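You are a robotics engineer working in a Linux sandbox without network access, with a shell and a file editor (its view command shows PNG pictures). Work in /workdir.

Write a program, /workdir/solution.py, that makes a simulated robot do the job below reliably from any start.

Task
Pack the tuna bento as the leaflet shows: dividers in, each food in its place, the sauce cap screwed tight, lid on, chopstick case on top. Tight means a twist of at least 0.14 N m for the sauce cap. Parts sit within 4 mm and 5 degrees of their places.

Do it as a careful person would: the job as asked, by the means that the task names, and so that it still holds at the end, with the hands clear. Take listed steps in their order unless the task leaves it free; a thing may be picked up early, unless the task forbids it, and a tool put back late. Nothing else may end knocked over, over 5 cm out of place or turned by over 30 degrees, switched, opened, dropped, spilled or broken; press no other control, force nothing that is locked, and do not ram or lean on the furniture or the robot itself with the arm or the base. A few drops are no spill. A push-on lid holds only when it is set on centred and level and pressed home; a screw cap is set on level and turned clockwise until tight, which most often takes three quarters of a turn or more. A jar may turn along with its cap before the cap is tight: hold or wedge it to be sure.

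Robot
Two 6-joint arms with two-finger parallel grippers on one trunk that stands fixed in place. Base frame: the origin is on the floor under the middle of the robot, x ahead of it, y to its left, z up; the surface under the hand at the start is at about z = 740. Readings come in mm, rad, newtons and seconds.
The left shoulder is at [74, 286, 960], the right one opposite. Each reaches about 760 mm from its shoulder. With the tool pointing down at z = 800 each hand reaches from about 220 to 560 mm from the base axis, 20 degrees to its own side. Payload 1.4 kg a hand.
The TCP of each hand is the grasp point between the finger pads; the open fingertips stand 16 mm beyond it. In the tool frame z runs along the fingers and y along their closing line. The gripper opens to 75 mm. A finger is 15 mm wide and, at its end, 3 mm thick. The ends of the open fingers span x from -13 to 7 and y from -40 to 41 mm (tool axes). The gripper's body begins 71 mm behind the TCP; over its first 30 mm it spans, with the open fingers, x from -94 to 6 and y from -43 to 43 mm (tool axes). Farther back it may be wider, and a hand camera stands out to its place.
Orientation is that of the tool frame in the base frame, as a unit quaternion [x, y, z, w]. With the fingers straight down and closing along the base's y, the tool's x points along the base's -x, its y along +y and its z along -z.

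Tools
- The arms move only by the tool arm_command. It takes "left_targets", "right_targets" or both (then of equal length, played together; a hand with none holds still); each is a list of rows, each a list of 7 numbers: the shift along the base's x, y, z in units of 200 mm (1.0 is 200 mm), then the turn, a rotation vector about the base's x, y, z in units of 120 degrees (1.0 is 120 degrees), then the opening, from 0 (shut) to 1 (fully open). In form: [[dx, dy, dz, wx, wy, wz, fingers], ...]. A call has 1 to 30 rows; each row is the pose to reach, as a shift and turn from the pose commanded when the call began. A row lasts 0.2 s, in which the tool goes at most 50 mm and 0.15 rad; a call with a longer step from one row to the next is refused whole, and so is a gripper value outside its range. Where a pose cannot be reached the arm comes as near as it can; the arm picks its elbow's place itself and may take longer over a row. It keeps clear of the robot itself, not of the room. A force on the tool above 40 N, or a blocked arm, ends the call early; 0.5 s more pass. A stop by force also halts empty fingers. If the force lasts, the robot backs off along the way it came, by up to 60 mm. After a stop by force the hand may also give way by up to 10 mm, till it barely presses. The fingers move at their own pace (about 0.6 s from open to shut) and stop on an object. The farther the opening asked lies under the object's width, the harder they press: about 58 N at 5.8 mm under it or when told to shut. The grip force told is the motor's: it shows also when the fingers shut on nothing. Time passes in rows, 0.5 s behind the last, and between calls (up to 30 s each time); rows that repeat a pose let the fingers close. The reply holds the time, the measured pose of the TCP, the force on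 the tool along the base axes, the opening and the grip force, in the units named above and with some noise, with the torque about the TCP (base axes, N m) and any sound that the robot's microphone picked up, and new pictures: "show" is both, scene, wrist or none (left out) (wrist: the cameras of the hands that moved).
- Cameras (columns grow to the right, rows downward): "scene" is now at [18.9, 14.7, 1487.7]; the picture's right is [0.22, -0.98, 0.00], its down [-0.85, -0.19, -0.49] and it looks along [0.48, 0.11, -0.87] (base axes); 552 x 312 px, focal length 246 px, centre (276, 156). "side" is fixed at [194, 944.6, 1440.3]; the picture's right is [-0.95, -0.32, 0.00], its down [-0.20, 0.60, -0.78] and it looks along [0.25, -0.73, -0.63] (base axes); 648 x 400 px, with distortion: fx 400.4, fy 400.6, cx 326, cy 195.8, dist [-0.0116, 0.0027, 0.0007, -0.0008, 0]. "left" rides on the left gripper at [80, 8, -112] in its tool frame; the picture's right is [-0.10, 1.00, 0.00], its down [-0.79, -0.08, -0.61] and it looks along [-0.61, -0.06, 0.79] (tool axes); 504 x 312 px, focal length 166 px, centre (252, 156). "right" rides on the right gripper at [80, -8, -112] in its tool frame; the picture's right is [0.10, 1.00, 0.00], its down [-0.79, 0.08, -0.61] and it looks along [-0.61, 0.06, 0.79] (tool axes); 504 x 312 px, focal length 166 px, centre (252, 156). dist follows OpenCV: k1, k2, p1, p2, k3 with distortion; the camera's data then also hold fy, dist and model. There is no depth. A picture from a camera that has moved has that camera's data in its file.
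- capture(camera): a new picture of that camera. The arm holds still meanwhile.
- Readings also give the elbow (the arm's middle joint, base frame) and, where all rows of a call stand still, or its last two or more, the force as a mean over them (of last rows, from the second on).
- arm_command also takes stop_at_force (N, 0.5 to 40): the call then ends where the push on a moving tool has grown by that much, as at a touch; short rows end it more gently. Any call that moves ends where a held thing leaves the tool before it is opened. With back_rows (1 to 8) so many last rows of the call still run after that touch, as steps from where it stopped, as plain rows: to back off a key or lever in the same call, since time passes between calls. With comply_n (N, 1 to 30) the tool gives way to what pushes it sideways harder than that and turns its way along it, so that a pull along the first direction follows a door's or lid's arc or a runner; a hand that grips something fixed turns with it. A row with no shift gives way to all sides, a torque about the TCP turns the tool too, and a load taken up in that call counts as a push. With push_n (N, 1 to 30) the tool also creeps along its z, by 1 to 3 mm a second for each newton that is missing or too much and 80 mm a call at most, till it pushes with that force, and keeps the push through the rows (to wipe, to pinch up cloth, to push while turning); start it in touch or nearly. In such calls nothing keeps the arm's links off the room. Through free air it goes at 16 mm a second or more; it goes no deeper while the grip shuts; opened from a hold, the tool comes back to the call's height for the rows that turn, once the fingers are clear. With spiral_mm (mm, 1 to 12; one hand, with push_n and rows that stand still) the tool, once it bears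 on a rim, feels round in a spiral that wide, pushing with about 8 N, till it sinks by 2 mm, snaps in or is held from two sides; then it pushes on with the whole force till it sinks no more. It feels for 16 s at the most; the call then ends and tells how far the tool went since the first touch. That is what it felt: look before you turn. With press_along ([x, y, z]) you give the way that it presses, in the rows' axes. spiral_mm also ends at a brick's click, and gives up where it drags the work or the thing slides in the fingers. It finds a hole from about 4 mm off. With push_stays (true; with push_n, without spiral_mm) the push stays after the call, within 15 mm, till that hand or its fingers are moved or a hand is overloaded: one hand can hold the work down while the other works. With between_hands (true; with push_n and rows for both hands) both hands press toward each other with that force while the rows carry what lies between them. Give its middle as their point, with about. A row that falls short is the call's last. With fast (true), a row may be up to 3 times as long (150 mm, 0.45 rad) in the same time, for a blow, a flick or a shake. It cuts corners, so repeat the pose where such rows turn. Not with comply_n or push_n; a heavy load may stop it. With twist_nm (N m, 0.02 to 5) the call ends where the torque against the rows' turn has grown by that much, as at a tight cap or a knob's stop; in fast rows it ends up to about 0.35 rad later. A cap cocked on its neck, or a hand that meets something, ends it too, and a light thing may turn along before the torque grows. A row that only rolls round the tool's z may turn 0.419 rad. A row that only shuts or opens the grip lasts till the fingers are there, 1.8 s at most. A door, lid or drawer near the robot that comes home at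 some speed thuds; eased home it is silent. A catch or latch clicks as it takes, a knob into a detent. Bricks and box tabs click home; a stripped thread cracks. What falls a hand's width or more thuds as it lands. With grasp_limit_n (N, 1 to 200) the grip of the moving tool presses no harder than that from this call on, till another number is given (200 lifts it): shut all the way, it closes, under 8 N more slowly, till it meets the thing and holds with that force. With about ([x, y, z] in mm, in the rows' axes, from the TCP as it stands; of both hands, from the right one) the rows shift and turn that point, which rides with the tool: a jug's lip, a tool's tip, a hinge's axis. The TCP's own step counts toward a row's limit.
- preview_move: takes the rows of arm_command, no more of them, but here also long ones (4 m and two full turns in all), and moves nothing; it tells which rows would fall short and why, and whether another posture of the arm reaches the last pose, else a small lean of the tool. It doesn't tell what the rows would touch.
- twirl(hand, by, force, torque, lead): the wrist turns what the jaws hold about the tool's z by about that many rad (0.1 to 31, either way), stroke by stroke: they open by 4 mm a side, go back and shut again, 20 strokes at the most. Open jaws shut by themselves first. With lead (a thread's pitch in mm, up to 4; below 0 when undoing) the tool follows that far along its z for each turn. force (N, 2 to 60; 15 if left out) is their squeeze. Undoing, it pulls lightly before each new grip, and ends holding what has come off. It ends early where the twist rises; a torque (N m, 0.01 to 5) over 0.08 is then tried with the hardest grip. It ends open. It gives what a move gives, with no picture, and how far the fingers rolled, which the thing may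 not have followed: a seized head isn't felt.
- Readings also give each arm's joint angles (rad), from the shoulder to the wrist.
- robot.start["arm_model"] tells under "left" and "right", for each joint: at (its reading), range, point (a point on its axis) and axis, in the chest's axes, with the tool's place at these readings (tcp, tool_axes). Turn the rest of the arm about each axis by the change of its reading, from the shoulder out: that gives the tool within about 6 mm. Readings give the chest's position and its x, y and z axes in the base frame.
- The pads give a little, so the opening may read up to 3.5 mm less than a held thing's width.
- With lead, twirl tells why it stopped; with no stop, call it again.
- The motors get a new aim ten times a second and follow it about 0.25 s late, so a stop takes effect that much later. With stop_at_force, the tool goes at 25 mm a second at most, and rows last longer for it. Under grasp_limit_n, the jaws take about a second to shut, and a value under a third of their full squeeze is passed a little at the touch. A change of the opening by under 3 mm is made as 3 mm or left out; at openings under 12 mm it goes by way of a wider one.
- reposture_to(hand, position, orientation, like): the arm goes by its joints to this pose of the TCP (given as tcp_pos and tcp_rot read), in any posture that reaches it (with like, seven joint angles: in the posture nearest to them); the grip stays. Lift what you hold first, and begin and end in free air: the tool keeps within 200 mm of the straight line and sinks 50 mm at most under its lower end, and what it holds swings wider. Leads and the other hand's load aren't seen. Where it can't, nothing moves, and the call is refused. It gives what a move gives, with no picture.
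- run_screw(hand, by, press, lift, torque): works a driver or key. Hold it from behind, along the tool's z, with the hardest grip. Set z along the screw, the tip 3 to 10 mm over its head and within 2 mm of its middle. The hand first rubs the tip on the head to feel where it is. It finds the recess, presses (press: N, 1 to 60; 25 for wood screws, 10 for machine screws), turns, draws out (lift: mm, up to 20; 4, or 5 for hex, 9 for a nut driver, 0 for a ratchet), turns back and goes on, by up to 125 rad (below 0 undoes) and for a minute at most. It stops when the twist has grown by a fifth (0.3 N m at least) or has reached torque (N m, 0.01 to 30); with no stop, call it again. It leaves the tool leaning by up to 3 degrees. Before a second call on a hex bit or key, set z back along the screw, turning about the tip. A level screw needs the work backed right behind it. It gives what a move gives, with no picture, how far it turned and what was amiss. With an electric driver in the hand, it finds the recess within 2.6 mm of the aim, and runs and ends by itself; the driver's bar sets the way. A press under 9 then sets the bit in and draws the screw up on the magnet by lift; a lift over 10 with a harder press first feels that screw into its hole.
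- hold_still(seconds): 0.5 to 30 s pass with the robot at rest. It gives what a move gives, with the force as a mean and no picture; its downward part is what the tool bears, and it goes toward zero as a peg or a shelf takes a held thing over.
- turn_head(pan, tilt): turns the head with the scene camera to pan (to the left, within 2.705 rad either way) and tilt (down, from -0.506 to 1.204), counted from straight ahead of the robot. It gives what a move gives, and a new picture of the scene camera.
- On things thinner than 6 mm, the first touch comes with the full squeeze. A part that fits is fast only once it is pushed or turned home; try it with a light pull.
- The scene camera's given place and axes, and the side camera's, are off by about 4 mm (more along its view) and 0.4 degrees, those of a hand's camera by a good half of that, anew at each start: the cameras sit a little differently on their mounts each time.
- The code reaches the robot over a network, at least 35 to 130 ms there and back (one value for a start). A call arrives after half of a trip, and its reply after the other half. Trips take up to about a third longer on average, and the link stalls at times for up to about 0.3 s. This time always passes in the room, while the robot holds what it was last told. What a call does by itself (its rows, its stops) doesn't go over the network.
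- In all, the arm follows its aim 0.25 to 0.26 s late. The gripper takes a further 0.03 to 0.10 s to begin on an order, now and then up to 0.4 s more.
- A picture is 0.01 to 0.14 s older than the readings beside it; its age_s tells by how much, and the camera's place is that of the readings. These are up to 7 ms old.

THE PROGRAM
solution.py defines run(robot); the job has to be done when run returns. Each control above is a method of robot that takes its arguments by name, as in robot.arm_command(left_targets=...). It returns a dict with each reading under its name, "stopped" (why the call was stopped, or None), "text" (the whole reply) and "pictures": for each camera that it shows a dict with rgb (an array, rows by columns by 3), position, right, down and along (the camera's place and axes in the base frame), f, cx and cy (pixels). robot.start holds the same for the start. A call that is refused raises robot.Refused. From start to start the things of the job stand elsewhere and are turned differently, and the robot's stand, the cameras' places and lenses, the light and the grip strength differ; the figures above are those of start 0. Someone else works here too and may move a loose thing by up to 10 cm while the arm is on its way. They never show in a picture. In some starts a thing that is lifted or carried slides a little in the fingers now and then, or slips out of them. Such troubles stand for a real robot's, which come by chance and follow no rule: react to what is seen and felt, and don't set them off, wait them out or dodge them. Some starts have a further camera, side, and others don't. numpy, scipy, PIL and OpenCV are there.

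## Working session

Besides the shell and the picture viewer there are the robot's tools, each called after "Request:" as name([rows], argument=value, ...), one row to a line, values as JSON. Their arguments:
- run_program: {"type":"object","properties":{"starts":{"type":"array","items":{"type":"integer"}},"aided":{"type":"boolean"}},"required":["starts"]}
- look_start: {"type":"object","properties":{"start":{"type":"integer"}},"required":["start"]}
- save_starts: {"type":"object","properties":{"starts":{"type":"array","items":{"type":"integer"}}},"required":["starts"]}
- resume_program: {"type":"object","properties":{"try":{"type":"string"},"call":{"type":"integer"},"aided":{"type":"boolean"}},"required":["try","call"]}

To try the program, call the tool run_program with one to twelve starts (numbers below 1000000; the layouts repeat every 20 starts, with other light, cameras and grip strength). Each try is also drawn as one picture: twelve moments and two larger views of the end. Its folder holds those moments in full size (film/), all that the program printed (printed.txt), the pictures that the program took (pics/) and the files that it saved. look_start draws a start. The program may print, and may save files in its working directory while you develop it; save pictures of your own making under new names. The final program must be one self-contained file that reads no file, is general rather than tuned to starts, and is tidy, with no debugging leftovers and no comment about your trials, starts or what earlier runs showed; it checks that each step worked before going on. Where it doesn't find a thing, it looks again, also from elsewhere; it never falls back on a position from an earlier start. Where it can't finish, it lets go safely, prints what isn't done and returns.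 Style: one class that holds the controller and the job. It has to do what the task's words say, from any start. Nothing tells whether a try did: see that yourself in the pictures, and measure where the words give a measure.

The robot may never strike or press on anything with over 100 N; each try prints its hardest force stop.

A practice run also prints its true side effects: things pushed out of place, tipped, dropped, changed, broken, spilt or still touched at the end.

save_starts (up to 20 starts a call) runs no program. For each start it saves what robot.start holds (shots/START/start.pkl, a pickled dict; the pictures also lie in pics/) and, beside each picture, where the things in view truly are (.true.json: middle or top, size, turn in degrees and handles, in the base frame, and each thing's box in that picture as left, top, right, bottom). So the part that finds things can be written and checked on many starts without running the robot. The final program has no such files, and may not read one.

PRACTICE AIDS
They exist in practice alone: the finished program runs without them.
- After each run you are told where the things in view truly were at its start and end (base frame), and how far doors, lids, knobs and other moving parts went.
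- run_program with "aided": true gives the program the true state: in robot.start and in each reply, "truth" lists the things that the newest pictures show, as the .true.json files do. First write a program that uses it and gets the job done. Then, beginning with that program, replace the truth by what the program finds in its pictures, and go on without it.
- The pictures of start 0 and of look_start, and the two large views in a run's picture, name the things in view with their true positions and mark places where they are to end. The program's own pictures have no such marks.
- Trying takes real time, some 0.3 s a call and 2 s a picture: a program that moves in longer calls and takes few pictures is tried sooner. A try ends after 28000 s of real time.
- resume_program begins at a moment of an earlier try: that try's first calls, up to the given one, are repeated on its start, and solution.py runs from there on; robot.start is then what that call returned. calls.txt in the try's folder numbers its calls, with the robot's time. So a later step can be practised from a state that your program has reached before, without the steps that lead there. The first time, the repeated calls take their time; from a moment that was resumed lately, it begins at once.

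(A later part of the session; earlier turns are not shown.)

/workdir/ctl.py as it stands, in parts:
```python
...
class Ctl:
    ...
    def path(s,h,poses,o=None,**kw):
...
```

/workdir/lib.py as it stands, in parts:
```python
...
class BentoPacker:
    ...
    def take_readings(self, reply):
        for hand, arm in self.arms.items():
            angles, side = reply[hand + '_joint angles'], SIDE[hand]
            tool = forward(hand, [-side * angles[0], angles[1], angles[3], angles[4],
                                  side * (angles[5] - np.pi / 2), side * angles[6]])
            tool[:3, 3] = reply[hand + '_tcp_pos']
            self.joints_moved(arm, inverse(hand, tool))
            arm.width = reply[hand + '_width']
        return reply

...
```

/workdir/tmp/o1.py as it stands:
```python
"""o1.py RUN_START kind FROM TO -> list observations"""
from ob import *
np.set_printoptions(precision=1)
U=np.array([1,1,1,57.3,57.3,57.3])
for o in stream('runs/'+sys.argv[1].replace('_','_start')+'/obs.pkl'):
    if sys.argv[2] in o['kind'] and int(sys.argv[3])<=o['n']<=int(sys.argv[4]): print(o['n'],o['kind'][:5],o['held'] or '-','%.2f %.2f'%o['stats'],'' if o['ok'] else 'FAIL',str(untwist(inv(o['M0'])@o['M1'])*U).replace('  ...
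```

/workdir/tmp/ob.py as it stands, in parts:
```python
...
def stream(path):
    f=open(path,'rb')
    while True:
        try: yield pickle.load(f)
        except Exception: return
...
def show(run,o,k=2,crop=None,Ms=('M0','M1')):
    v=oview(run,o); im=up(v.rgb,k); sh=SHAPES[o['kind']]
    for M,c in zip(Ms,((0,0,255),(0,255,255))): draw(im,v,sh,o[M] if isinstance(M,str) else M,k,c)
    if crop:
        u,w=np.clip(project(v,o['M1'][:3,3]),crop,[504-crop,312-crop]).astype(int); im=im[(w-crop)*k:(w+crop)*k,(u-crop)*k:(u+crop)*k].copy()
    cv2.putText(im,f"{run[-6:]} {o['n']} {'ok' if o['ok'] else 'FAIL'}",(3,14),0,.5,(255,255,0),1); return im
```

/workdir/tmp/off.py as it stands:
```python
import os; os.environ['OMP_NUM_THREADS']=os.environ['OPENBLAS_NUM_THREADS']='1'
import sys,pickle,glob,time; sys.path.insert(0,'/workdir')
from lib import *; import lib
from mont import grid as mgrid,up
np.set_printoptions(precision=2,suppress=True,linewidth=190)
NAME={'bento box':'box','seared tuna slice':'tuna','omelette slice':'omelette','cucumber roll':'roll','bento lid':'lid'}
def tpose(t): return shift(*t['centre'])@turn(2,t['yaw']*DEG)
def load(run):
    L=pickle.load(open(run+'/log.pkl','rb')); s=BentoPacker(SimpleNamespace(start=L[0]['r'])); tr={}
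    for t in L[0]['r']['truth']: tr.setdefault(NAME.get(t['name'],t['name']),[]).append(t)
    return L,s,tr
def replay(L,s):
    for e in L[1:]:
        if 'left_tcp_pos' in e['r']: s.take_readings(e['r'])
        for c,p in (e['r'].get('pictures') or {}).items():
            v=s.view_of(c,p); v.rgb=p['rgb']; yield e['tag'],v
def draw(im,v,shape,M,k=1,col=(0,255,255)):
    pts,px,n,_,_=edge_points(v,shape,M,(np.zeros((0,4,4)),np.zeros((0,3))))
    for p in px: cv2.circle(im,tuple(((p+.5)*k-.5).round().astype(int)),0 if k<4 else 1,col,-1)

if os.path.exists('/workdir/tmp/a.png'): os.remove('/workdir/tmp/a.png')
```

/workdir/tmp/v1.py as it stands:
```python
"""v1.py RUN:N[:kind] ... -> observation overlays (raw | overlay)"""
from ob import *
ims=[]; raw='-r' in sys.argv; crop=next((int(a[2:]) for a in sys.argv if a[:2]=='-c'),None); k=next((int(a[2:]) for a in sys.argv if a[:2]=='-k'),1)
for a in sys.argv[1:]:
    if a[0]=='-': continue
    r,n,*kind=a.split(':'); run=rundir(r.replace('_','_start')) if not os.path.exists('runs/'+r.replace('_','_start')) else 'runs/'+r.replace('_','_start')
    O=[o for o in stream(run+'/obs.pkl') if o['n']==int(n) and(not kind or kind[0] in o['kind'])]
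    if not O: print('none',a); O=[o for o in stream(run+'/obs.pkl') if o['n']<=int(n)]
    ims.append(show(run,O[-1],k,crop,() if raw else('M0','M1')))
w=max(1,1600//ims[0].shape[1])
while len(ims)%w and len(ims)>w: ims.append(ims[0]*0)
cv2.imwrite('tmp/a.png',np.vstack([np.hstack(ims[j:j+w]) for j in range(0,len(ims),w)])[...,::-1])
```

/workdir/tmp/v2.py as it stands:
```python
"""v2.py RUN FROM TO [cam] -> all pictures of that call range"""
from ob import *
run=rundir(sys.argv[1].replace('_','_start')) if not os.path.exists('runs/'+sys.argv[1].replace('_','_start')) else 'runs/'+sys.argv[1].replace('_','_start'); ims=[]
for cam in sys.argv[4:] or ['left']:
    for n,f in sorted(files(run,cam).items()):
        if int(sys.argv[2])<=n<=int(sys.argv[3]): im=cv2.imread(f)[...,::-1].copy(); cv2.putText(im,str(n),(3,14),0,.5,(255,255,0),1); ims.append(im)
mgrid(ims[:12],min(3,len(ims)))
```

View /workdir/tmp/a.png

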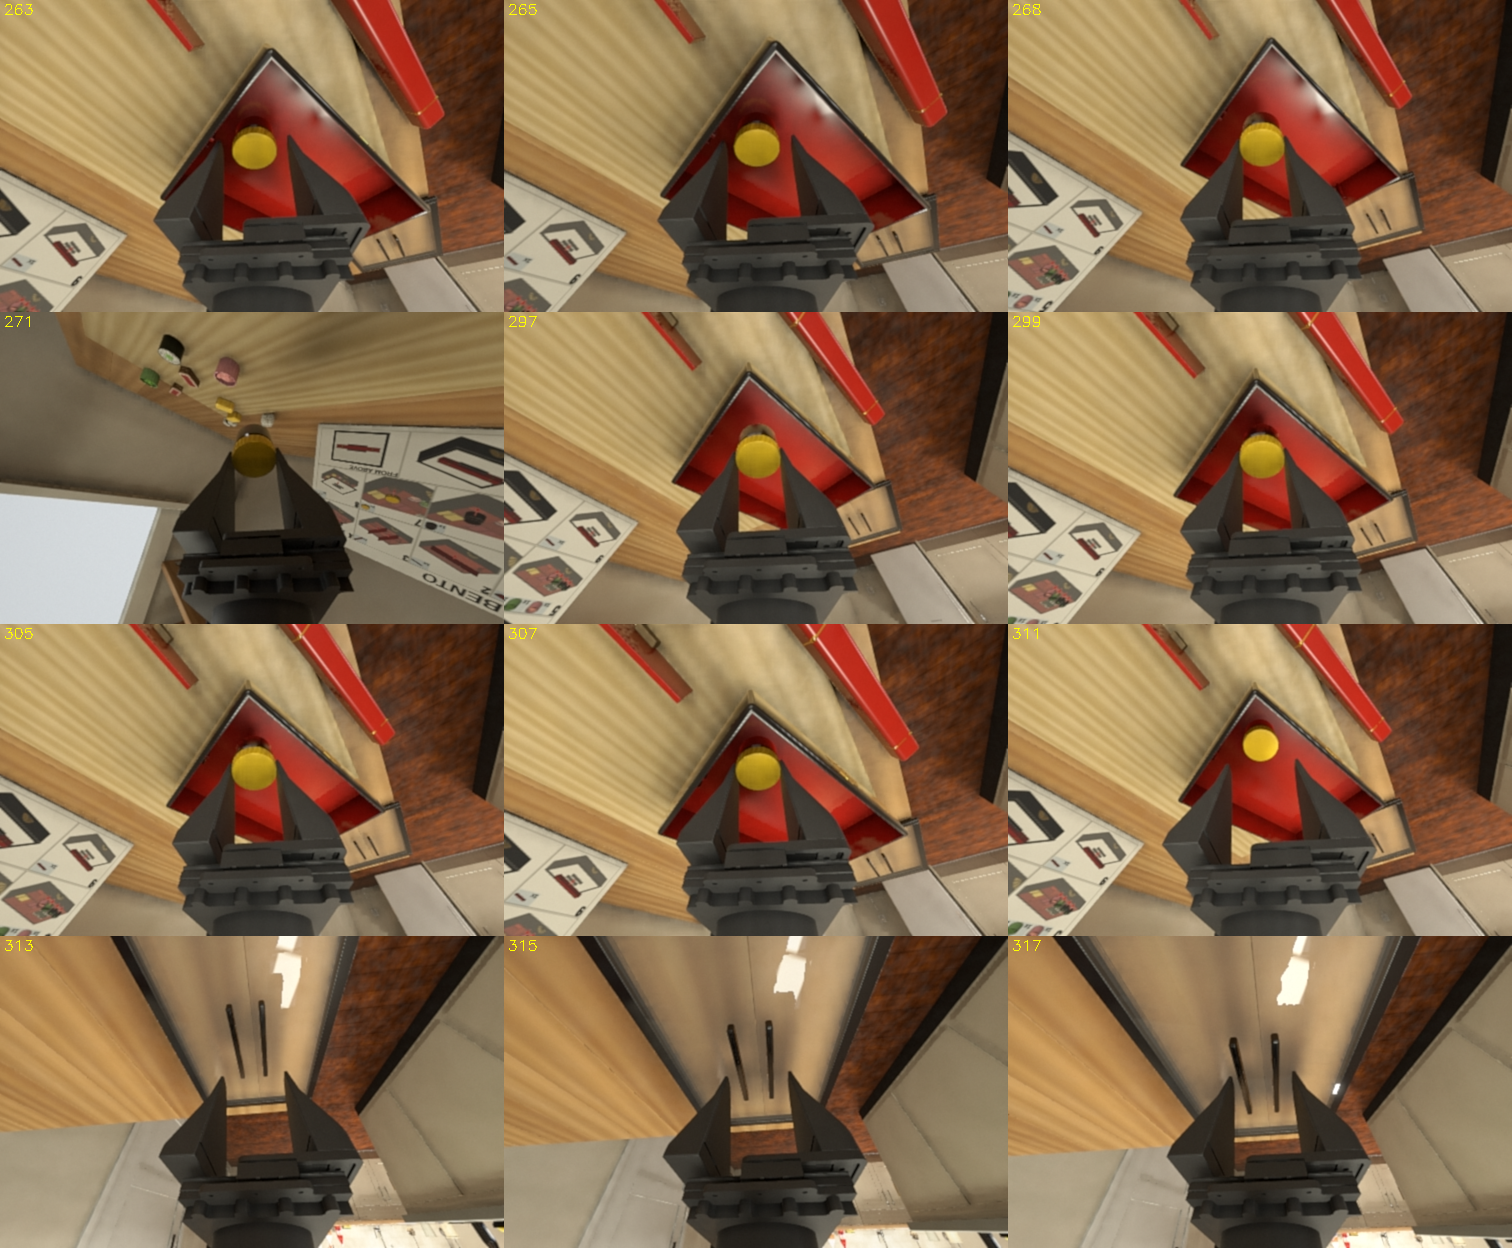

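```bash
cd /workdir; python tmp/v1.py 029_12:324:lid 029_12:326:lid 029_12:326:box 029_16:438:lid 029_16:441:lid 029_16:441:box 029_16:443:box 029_16:451:box 029_16:458:box; python tmp/o1.py 029_16 lid 436 460;  python tmp/o1.py 029_16 box 436 460; python - <<'E'
import sys; sys.path.insert(0,'tmp')
from ob import *
for n,name,kw,r in stream('runs/029_start16/calls.pkl'):
    if 436<=n<=460 and name!='capture': print(n,name,len(kw.get('left_targets',[])),np.array(r['left_tcp_pos']),np.array(r['left_ft_force']),r['left_width'])
E
```

```text
none 029_16:443:box
none 029_16:451:box
438 lid left 0.65 0.52  [-0.3 -0.2 0.1 -0.1 0.  0.2] sd [1.4 0.5 1.5 0.5 0.7 0.2]
441 lid left 0.11 0.45 FAIL [-0. 0. 0. 0. 0. 0.] sd [1.2 0.2 0.8 0.2 0.5 0.2]
441 lid left 0.37 0.45  [-0.4 0. -4.5 0.1 -0.2 0.1] sd [3.8 0.6 3.6 0.6 2.1 0.6]
443 lid left 0.45 0.51  [ 0.2 0. -0.1 0.  0.4 -0. ] sd [1.1 0.2 0.5 0.2 0.3 0.1]
448 lid left 0.42 0.44  [ 0.3 -0.  0.  0.  0. -0. ] sd [1. 0.1 0.2 0.1 0.1 0.1]
449 lid left 0.45 0.48  [-0.5 -0. -0.  0. -0. -0. ] sd [1. 0.1 0.2 0.1 0.1 0.1]
456 lid left 0.45 0.50  [ 0. 0. -0. 0. 0. -0.] sd [0.8 0.1 0.2 0.1 0.1 0.1]
458 lid left 0.48 0.45  [ 0.  0.2 0.1 0.4 0. -0. ] sd [1. 0.1 0.7 0.1 0.4 0.1]
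441 box - 0.29 0.37  [ 1.2 -0.8 -1. -0.1 -0.2 0.3] sd [1.3 1.7 1.1 0.3 0.2 0.2]
458 box - 0.33 0.00 FAIL [ 0. 0. 0. 0. -0. 0.] sd [1.1 1.5 1. 0.3 0.2 0.2]
458 box - 0.36 0.00 FAIL [ 0. 0. 0. 0. -0. 0.] sd [5.1 5.2 2.2 1. 1. 1.9]
436 arm_command 3 [324.1 587.8 768.2] [ 1.6 -0.6  5.7] 35.2
437 arm_command 7 [322.  584.1 815.2] [ 0.4 -1.  -5.4] 35.2
439 arm_command 30 [436.6 343.1 879.2] [ 8.   1.7 -0.9] 35.2
440 arm_command 12 [448.5 284.7 877.2] [ 7.1  1.1 -1.4] 35.2
442 arm_command 7 [447.6 285.1 834.5] [1.9 0.9 3.8] 35.2
444 arm_command 3 [448.  285.6 835. ] [ 6.3  0.4 -1.8] 35.2
445 arm_command 3 [454.2 283.7 835.6] [ 5.3  1.5 -3.4] 35.2
446 arm_command 3 [453.5 283.6 836.8] [ 7.   0.8 -3.4] 35.2
447 arm_command 3 [453.1 283.3 838.3] [ 6.6  1.9 -3.4] 35.2
450 arm_command 3 [451.2 285.8 838.4] [ 6.8  0.6 -4.1] 35.2
451 arm_command 3 [451.8 285.3 838.7] [ 6.1  0.6 -3.3] 35.2
452 arm_command 3 [451.8 285.  838.8] [ 5.6  1.1 -3.1] 35.2
453 arm_command 3 [451.9 283.7 839. ] [ 4.9  1.  -2.1] 35.2
454 arm_command 3 [451.9 283.6 839.1] [ 4.1  0.5 -2.9] 35.2
455 arm_command 3 [453.6 283.5 839.3] [ 6.4  0.9 -3.1] 35.2
457 arm_command 7 [452.2 283.4 829. ] [-1.9 -0.1  8.3] 35.2
459 arm_command 8 [446.6 283.6 874.2] [ 0.1 -0.3 -4.9] 35.2
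460 arm_command 11 [458.2 259.8 911.1] [ 5.3  0.8 -3.3] 35.2
```

View /workdir/tmp/a.png

```text
The path /workdir/tmp/a.png does not exist. Please provide a valid path.
```

```bash
cd /workdir; python tmp/v1.py 029_12:324:lid 029_12:326:lid 029_12:326:box 029_16:438:lid 029_16:441:lid 029_16:441:box 029_16:443:lid 029_16:456:lid 029_16:458:box; ls tmp/a.png
```

```text
tmp/a.png
```

View /workdir/tmp/a.png

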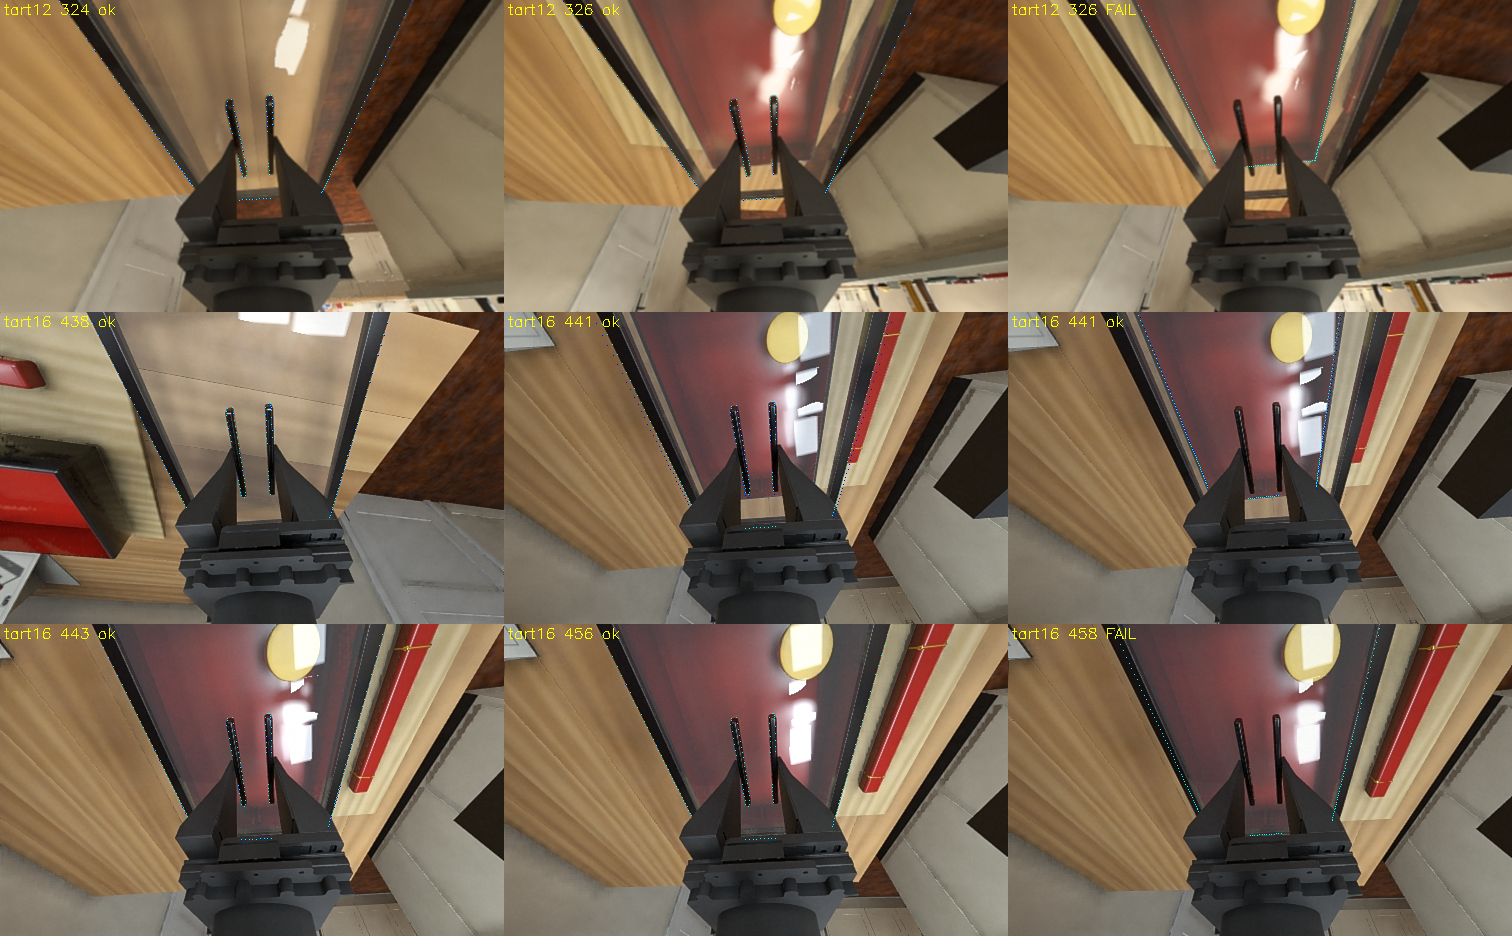

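```bash
cd /workdir; cat > tmp/c1.py <<'E'
"""c1.py RUN_S FROM TO [hand]: list calls"""
from ob import *
np.set_printoptions(precision=1); h=(sys.argv[4:] or ['left'])[0]
for n,name,kw,r in stream('runs/'+sys.argv[1].replace('_','_start')+'/calls.pkl'):
    if int(sys.argv[2])<=n<=int(sys.argv[3]) and name!='capture': print(n,name[:3],[k[0]+str(len(kw[k])) for k in kw if 'targets' in k],np.array(r[h+'_tcp_pos']),'F',np.array(r[h+'_ft_force']),'T',np.round(r[h+'_torque'],2).tolist(),'w',r[h+'_width'],'q6 %.2f'%r[h+'_joint angles'][6])
E
python tmp/c1.py 029_18 196 252; python tmp/o1.py 029_18 cap 196 252; python tmp/v2.py 029_18 205 272 left
```

```text
196 arm ['l3'] [336.9  21.3 774.7] F [ 3.5 -3.1  0.6] T [-0.02, 0.06, -0.06] w 38.1 q6 -0.94
197 arm ['l7'] [336.9  24.7 826.4] F [ 0.4 -0.3 -2.5] T [-0.08, 0.02, -0.06] w 38.1 q6 -0.95
199 arm ['l30'] [419.4 199.3 850.1] F [ 2.8 -0.7 -2.1] T [0.08, -0.04, -0.05] w 38.1 q6 0.95
200 arm ['l17'] [465.1 311.7 863.7] F [ 3.3 -0.6 -2.2] T [0.1, -0.01, -0.06] w 38.1 q6 1.83
202 arm ['l7'] [469.1 313.5 821.7] F [ 1.2 -1.   2.3] T [0.1, 0.07, 0.06] w 38.1 q6 1.81
204 arm ['l3'] [467.8 313.9 822.6] F [ 5.5  0.8 -0.8] T [0.06, -0.05, -0.04] w 38.1 q6 1.82
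205 arm ['l3'] [468.2 314.2 824.8] F [ 5.1  0.3 -0.7] T [0.08, 0.0, -0.08] w 38.1 q6 1.83
206 arm ['l3'] [470.4 313.9 825.9] F [ 6.4  0.1 -1.5] T [0.06, 0.09, 0.08] w 38.1 q6 1.81
209 arm ['l3'] [469.2 315.5 804.9] F [-1.  -0.8  2.5] T [0.04, 0.04, -0.02] w 38.1 q6 1.81
210 arm ['l3'] [469.2 315.  807.3] F [ 6.2  0.6 -1.7] T [0.06, -0.03, -0.04] w 38.1 q6 1.82
211 arm ['l3'] [468.9 315.  808.2] F [ 6.5  0.3 -2.8] T [0.09, -0.02, 0.08] w 38.1 q6 1.81
212 arm ['l3'] [469.  315.1 809.8] F [ 5.1 -0.7 -3. ] T [0.08, -0.04, -0.06] w 38.1 q6 1.81
213 arm ['l3'] [470.2 313.8 811.3] F [ 4.8  0.1 -2.7] T [0.03, 0.07, 0.06] w 38.1 q6 1.81
214 arm ['l3'] [471.7 316.6 811.4] F [ 5.8  0.8 -1.6] T [-0.06, 0.04, -0.05] w 38.1 q6 1.81
216 arm ['l3'] [471.6 314.8 812.2] F [ 5.2  1.7 -1.3] T [-0.04, -0.06, -0.03] w 38.1 q6 1.82
217 arm ['l3'] [470.  313.7 812.1] F [ 5.1  1.3 -3.2] T [0.07, -0.08, 0.08] w 38.1 q6 1.80
219 arm ['l3'] [469.6 312.4 812.3] F [ 3.3  1.1 -2.2] T [0.11, -0.05, -0.05] w 38.1 q6 1.81
220 arm ['l3'] [470.1 312.4 812.5] F [ 5.2  1.7 -3. ] T [0.06, 0.0, -0.04] w 38.1 q6 1.81
222 arm ['l7'] [468.1 310.4 802.1] F [-4.1  2.2 18. ] T [0.13, 0.24, 0.01] w 38.1 q6 1.81
223 arm ['l30'] [467.5 312.2 805.3] F [ 4.3 -1.9 10.1] T [-0.2, 0.19, 0.12] w 38.1 q6 -0.81
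224 arm ['l13'] [471.3 314.  806.8] F [ 0.5 -3.8 11.4] T [-0.16, 0.28, 0.06] w 38.1 q6 -1.91
225 arm ['l5'] [470.9 315.1 809.3] F [ 0.  -0.8 -2.4] T [0.05, -0.08, 0.06] w 38.1 q6 -1.92
227 arm ['l3'] [471.1 315.  809.4] F [ 0.9 -1.2 -2.5] T [0.02, -0.03, 0.05] w 49.1 q6 -1.92
228 arm ['l30'] [463.7 310.  813.5] F [ 4.8 -0.4 -1.5] T [-0.05, -0.05, -0.06] w 49.1 q6 0.79
229 arm ['l13'] [471.2 310.5 813.2] F [ 6.8  0.8 -1. ] T [0.07, -0.04, -0.02] w 49.1 q6 1.90
230 arm ['l4'] [470.  308.6 798. ] F [ 0.6 -0.7  3. ] T [0.07, 0.05, -0.01] w 49.1 q6 1.91
231 arm ['l3'] [470.2 308.1 797.6] F [-1.7  0.2  2.8] T [0.05, 0.07, 0.01] w 38.2 q6 1.91
232 arm ['l6'] [470.7 307.4 795.4] F [-3.4  0.5 15.6] T [0.11, 0.23, 0.07] w 38.2 q6 1.91
233 arm ['l30'] [467.1 313.7 796.9] F [ 2.2 -0.6  9.3] T [-0.06, 0.1, 0.07] w 38.2 q6 -0.87
234 arm ['l12'] [472.6 315.4 797.2] F [ 1.7 -0.6  7.5] T [-0.17, 0.18, 0.06] w 38.2 q6 -1.89
235 arm ['l5'] [470.  317.8 801.3] F [-1.3 -1.2 -2.8] T [-0.05, -0.02, 0.05] w 38.2 q6 -1.90
237 arm ['l3'] [470.4 317.6 801.5] F [-0.1  0.  -2.9] T [-0.04, -0.03, 0.08] w 49.3 q6 -1.90
238 arm ['l30'] [464.  310.9 811. ] F [ 7.4 -0.5 -1.2] T [-0.07, 0.03, -0.04] w 49.3 q6 0.87
239 arm ['l12'] [469.2 311.1 813.6] F [ 6.8 -0.4 -2.1] T [0.02, -0.03, -0.04] w 49.3 q6 1.88
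240 arm ['l4'] [466.1 310.9 795.5] F [-0.9 -0.9  1.9] T [0.06, 0.06, 0.02] w 49.3 q6 1.89
241 arm ['l3'] [467.9 309.6 797.5] F [ 5.1  0.8 -3.2] T [0.04, 0.07, -0.03] w 49.3 q6 1.91
242 arm ['l3'] [467.4 310.1 797.3] F [ 2.1 -0.4 -2. ] T [-0.07, 0.03, 0.02] w 49.3 q6 1.90
243 arm ['l3'] [471.2 311.2 798.9] F [ 5.9  0.  -0.7] T [-0.09, 0.06, -0.06] w 49.3 q6 1.92
244 arm ['l3'] [469.7 311.  798.8] F [ 4.1  0.1 -2.7] T [-0.02, 0.05, 0.07] w 49.3 q6 1.89
245 arm ['l3'] [469.5 311.2 798.7] F [ 2.  -0.1  0. ] T [-0.06, -0.04, 0.03] w 38.1 q6 1.88
246 arm ['l6'] [469.9 311.  795. ] F [-4.   0.5 17.7] T [0.1, 0.25, 0.06] w 38.1 q6 1.87
247 arm ['l30'] [471.2 309.9 797.4] F [ 2.6 -1.5 10.5] T [-0.14, 0.17, 0.11] w 38.1 q6 -0.85
248 arm ['l12'] [479.9 310.2 798.9] F [ 1.1 -1.8  9.1] T [-0.31, 0.14, 0.08] w 38.1 q6 -1.86
249 arm ['l5'] [470.8 318.  801.6] F [ 0.  -0.9 -2.4] T [-0.07, -0.05, 0.07] w 38.1 q6 -1.88
250 arm ['l3'] [472.1 317.9 802.6] F [-0.8  0.1 -2.1] T [-0.08, -0.05, 0.07] w 58.0 q6 -1.88
251 arm ['l7'] [470.3 317.8 853.8] F [ 0.6 -0.8 -2.9] T [-0.07, -0.06, 0.03] w 58.0 q6 -1.88
198 cap left 0.99 1.00  [-0.2 -0.4 0.2 -1.2 0.4 0. ] sd [0.7 1.6 1.5 3.3 1.7 0.1]
201 cap left 0.93 0.99  [ 0.1 0.2 -0.1 -1.4 0.3 0. ] sd [0.4 1.1 1.4 2.8 1.3 0.1]
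203 cap left 0.92 0.99  [ 0.  0. -0. -0.5 0.2 0. ] sd [0.3 0.7 1.4 1.9 1.1 0.1]
207 cap left 0.92 0.97  [ 0.  0.  0. -0.2 0.1 0. ] sd [0.3 0.7 1.4 1.5 1. 0.1]
208 cap left 0.90 0.97  [ 0.  0.  0. -0.1 0.1 0. ] sd [0.3 0.7 1.3 1.3 0.9 0.1]
215 cap left 0.92 0.99  [-0. -0.1 -0.1 -0.2 0.1 0. ] sd [0.3 0.7 1.3 1.2 0.9 0.1]
218 cap left 0.88 0.99  [-0. -0. -0. -0.1 0.1 0. ] sd [0.3 0.7 1.3 1.1 0.8 0.1]
221 cap left 0.90 0.99  [-0. -0. -0. -0.1 0.1 0. ] sd [0.3 0.6 1.3 1. 0.8 0.1]
226 cap left 0.79 0.83 FAIL [-0. 0. 0. -0. 0. 0.] sd [0.4 1.1 1.4 2.2 0.9 0.1]
226 cap left 0.85 0.83  [-0.8 -1.6 4.1 11. -3.  0. ] sd [ 1.3 4.4 3.8 10.2 2.9 0.1]
236 cap left 0.70 0.91  [ 0.2 0.  1.4 -2.8 0.7 -0. ] sd [0.7 1.8 2.8 3.2 1.2 0.1]
252 cap box 0.97 0.78  [ 0.7 3. -0.2 0. -0. -0. ] sd [2. 2. 0.7 0.6 0.6 0.1]
```

View /workdir/tmp/a.png

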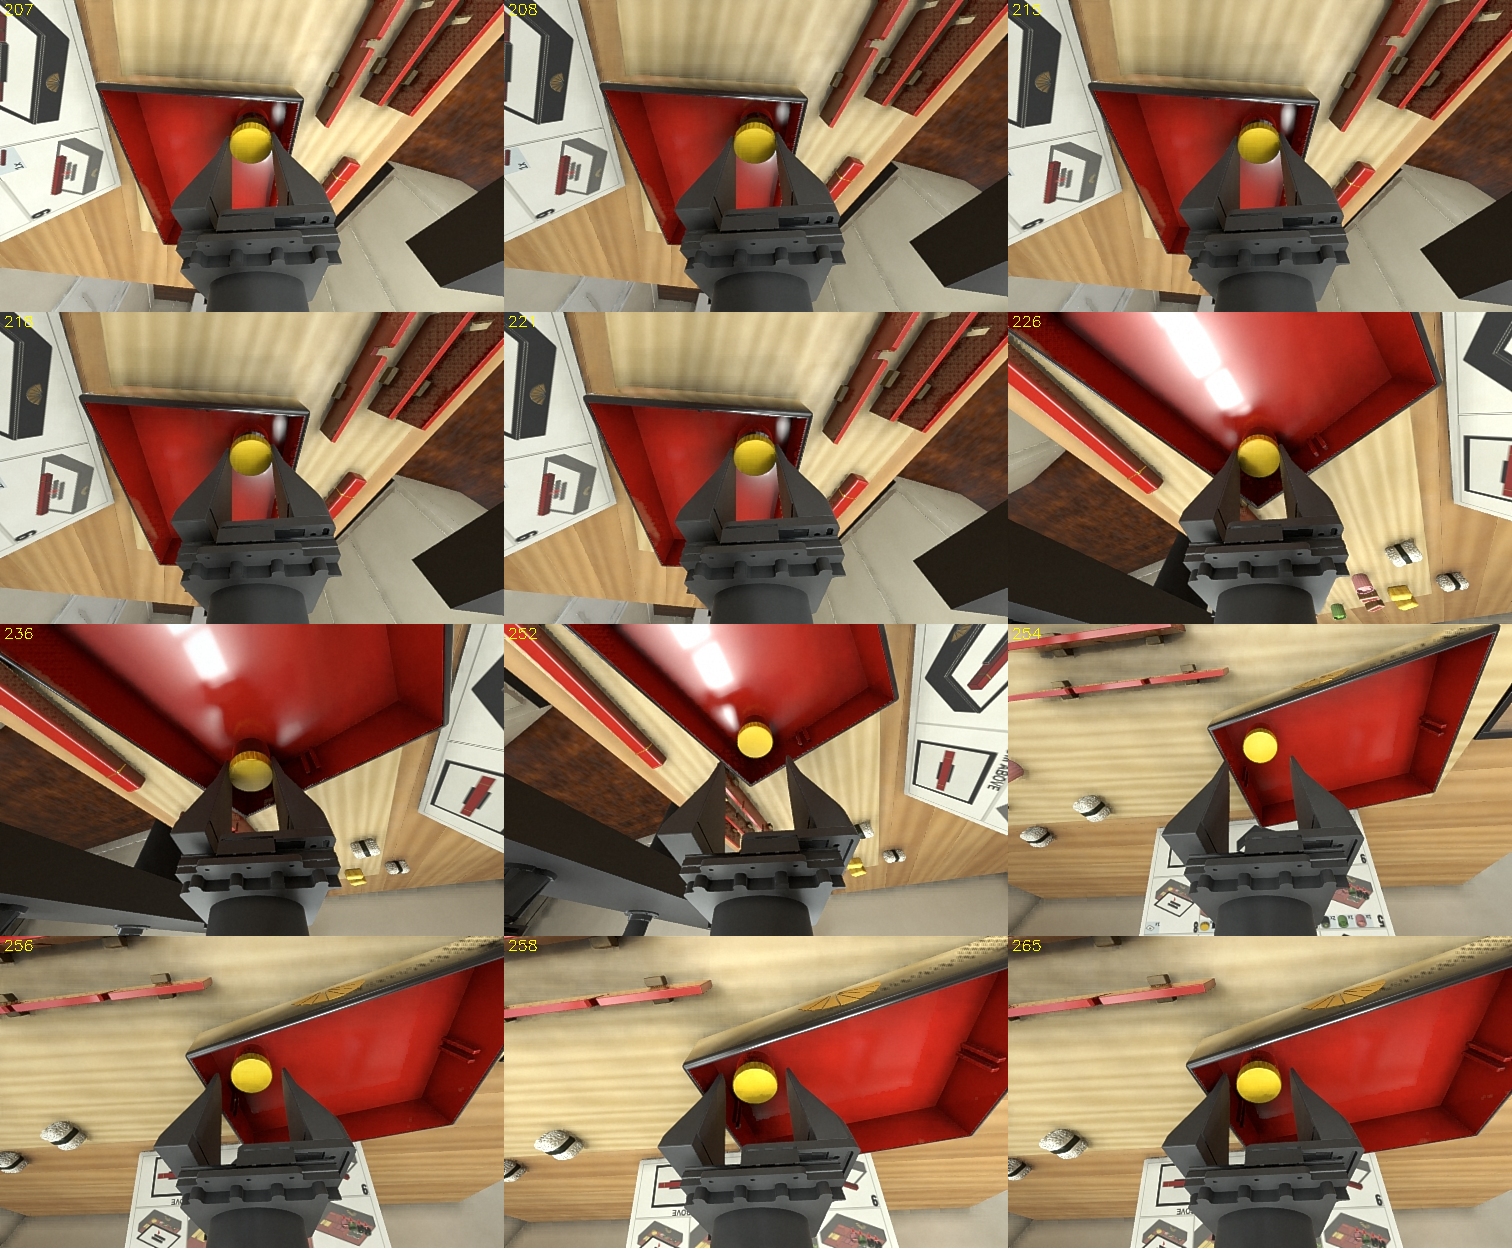

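```bash
cd /workdir; python - <<'E'
import sys; sys.path.insert(0,'tmp')
from ob import *
run='runs/029_start18'; O={o['n']:o for o in stream(run+'/obs.pkl') if o['kind']=='pot'}
N=list(O); print(N); N=[n for n in N if n in(N[0],N[1],139,141,149,152,158,160,162,173,175,186,201)]+[N[-1]]
ims=[np.vstack([show(run,O[n],2,45,()),show(run,O[n],2,45,('M1','M1'))]) for n in N][:16]
while len(ims)%8: ims.append(ims[0]*0)
cv2.imwrite('tmp/a.png',np.vstack([np.hstack(ims[j:j+8]) for j in range(0,len(ims),8)])[...,::-1])
E
grep "look for pot" runs/029_start18/log.txt
```

```text
[70, 72, 140, 142, 144, 146, 149, 152, 158, 162, 164, 166, 170, 173, 175, 177, 180, 182, 186]
[72] t=195  look for pot [ 336.9 -314.2  754.6] 30 from 68 ok 1.26 1.18 1.03 tilt 90
```

```bash
cd /workdir; ls; wc -l src/*; ls runs | tail -20
```

```text
__pycache__
build.sh
ctl.py
dev.py
exp
geo.py
harness.py
kin.py
lg.sh
lib.py
mock.py
mont.py
pics
runs
shots
solution.py
src
src_ctx4
src_ctx5
src_ctx6
src_ctx7
start0
summ.py
tmp
up.py
    75 src/00_head.py
   100 src/05_arm.py
   148 src/10_shapes.py
   217 src/15_vision.py
    48 src/16_room.py
    67 src/17_match.py
    81 src/18_grips.py
   160 src/20_class.py
   150 src/25_track.py
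   223 src/27_find.py
   131 src/30_plan.py
   311 src/35_hands.py
   300 src/40_job.py
  2011 total
027_start0
027_start1
027_start12
027_start4
027_start5
027_start7
028_start1
028_start10
028_start11
028_start16
028_start18
028_start19
028_start4
028_start6
029_start0
029_start12
029_start16
029_start18
029_start5
029_start6
```

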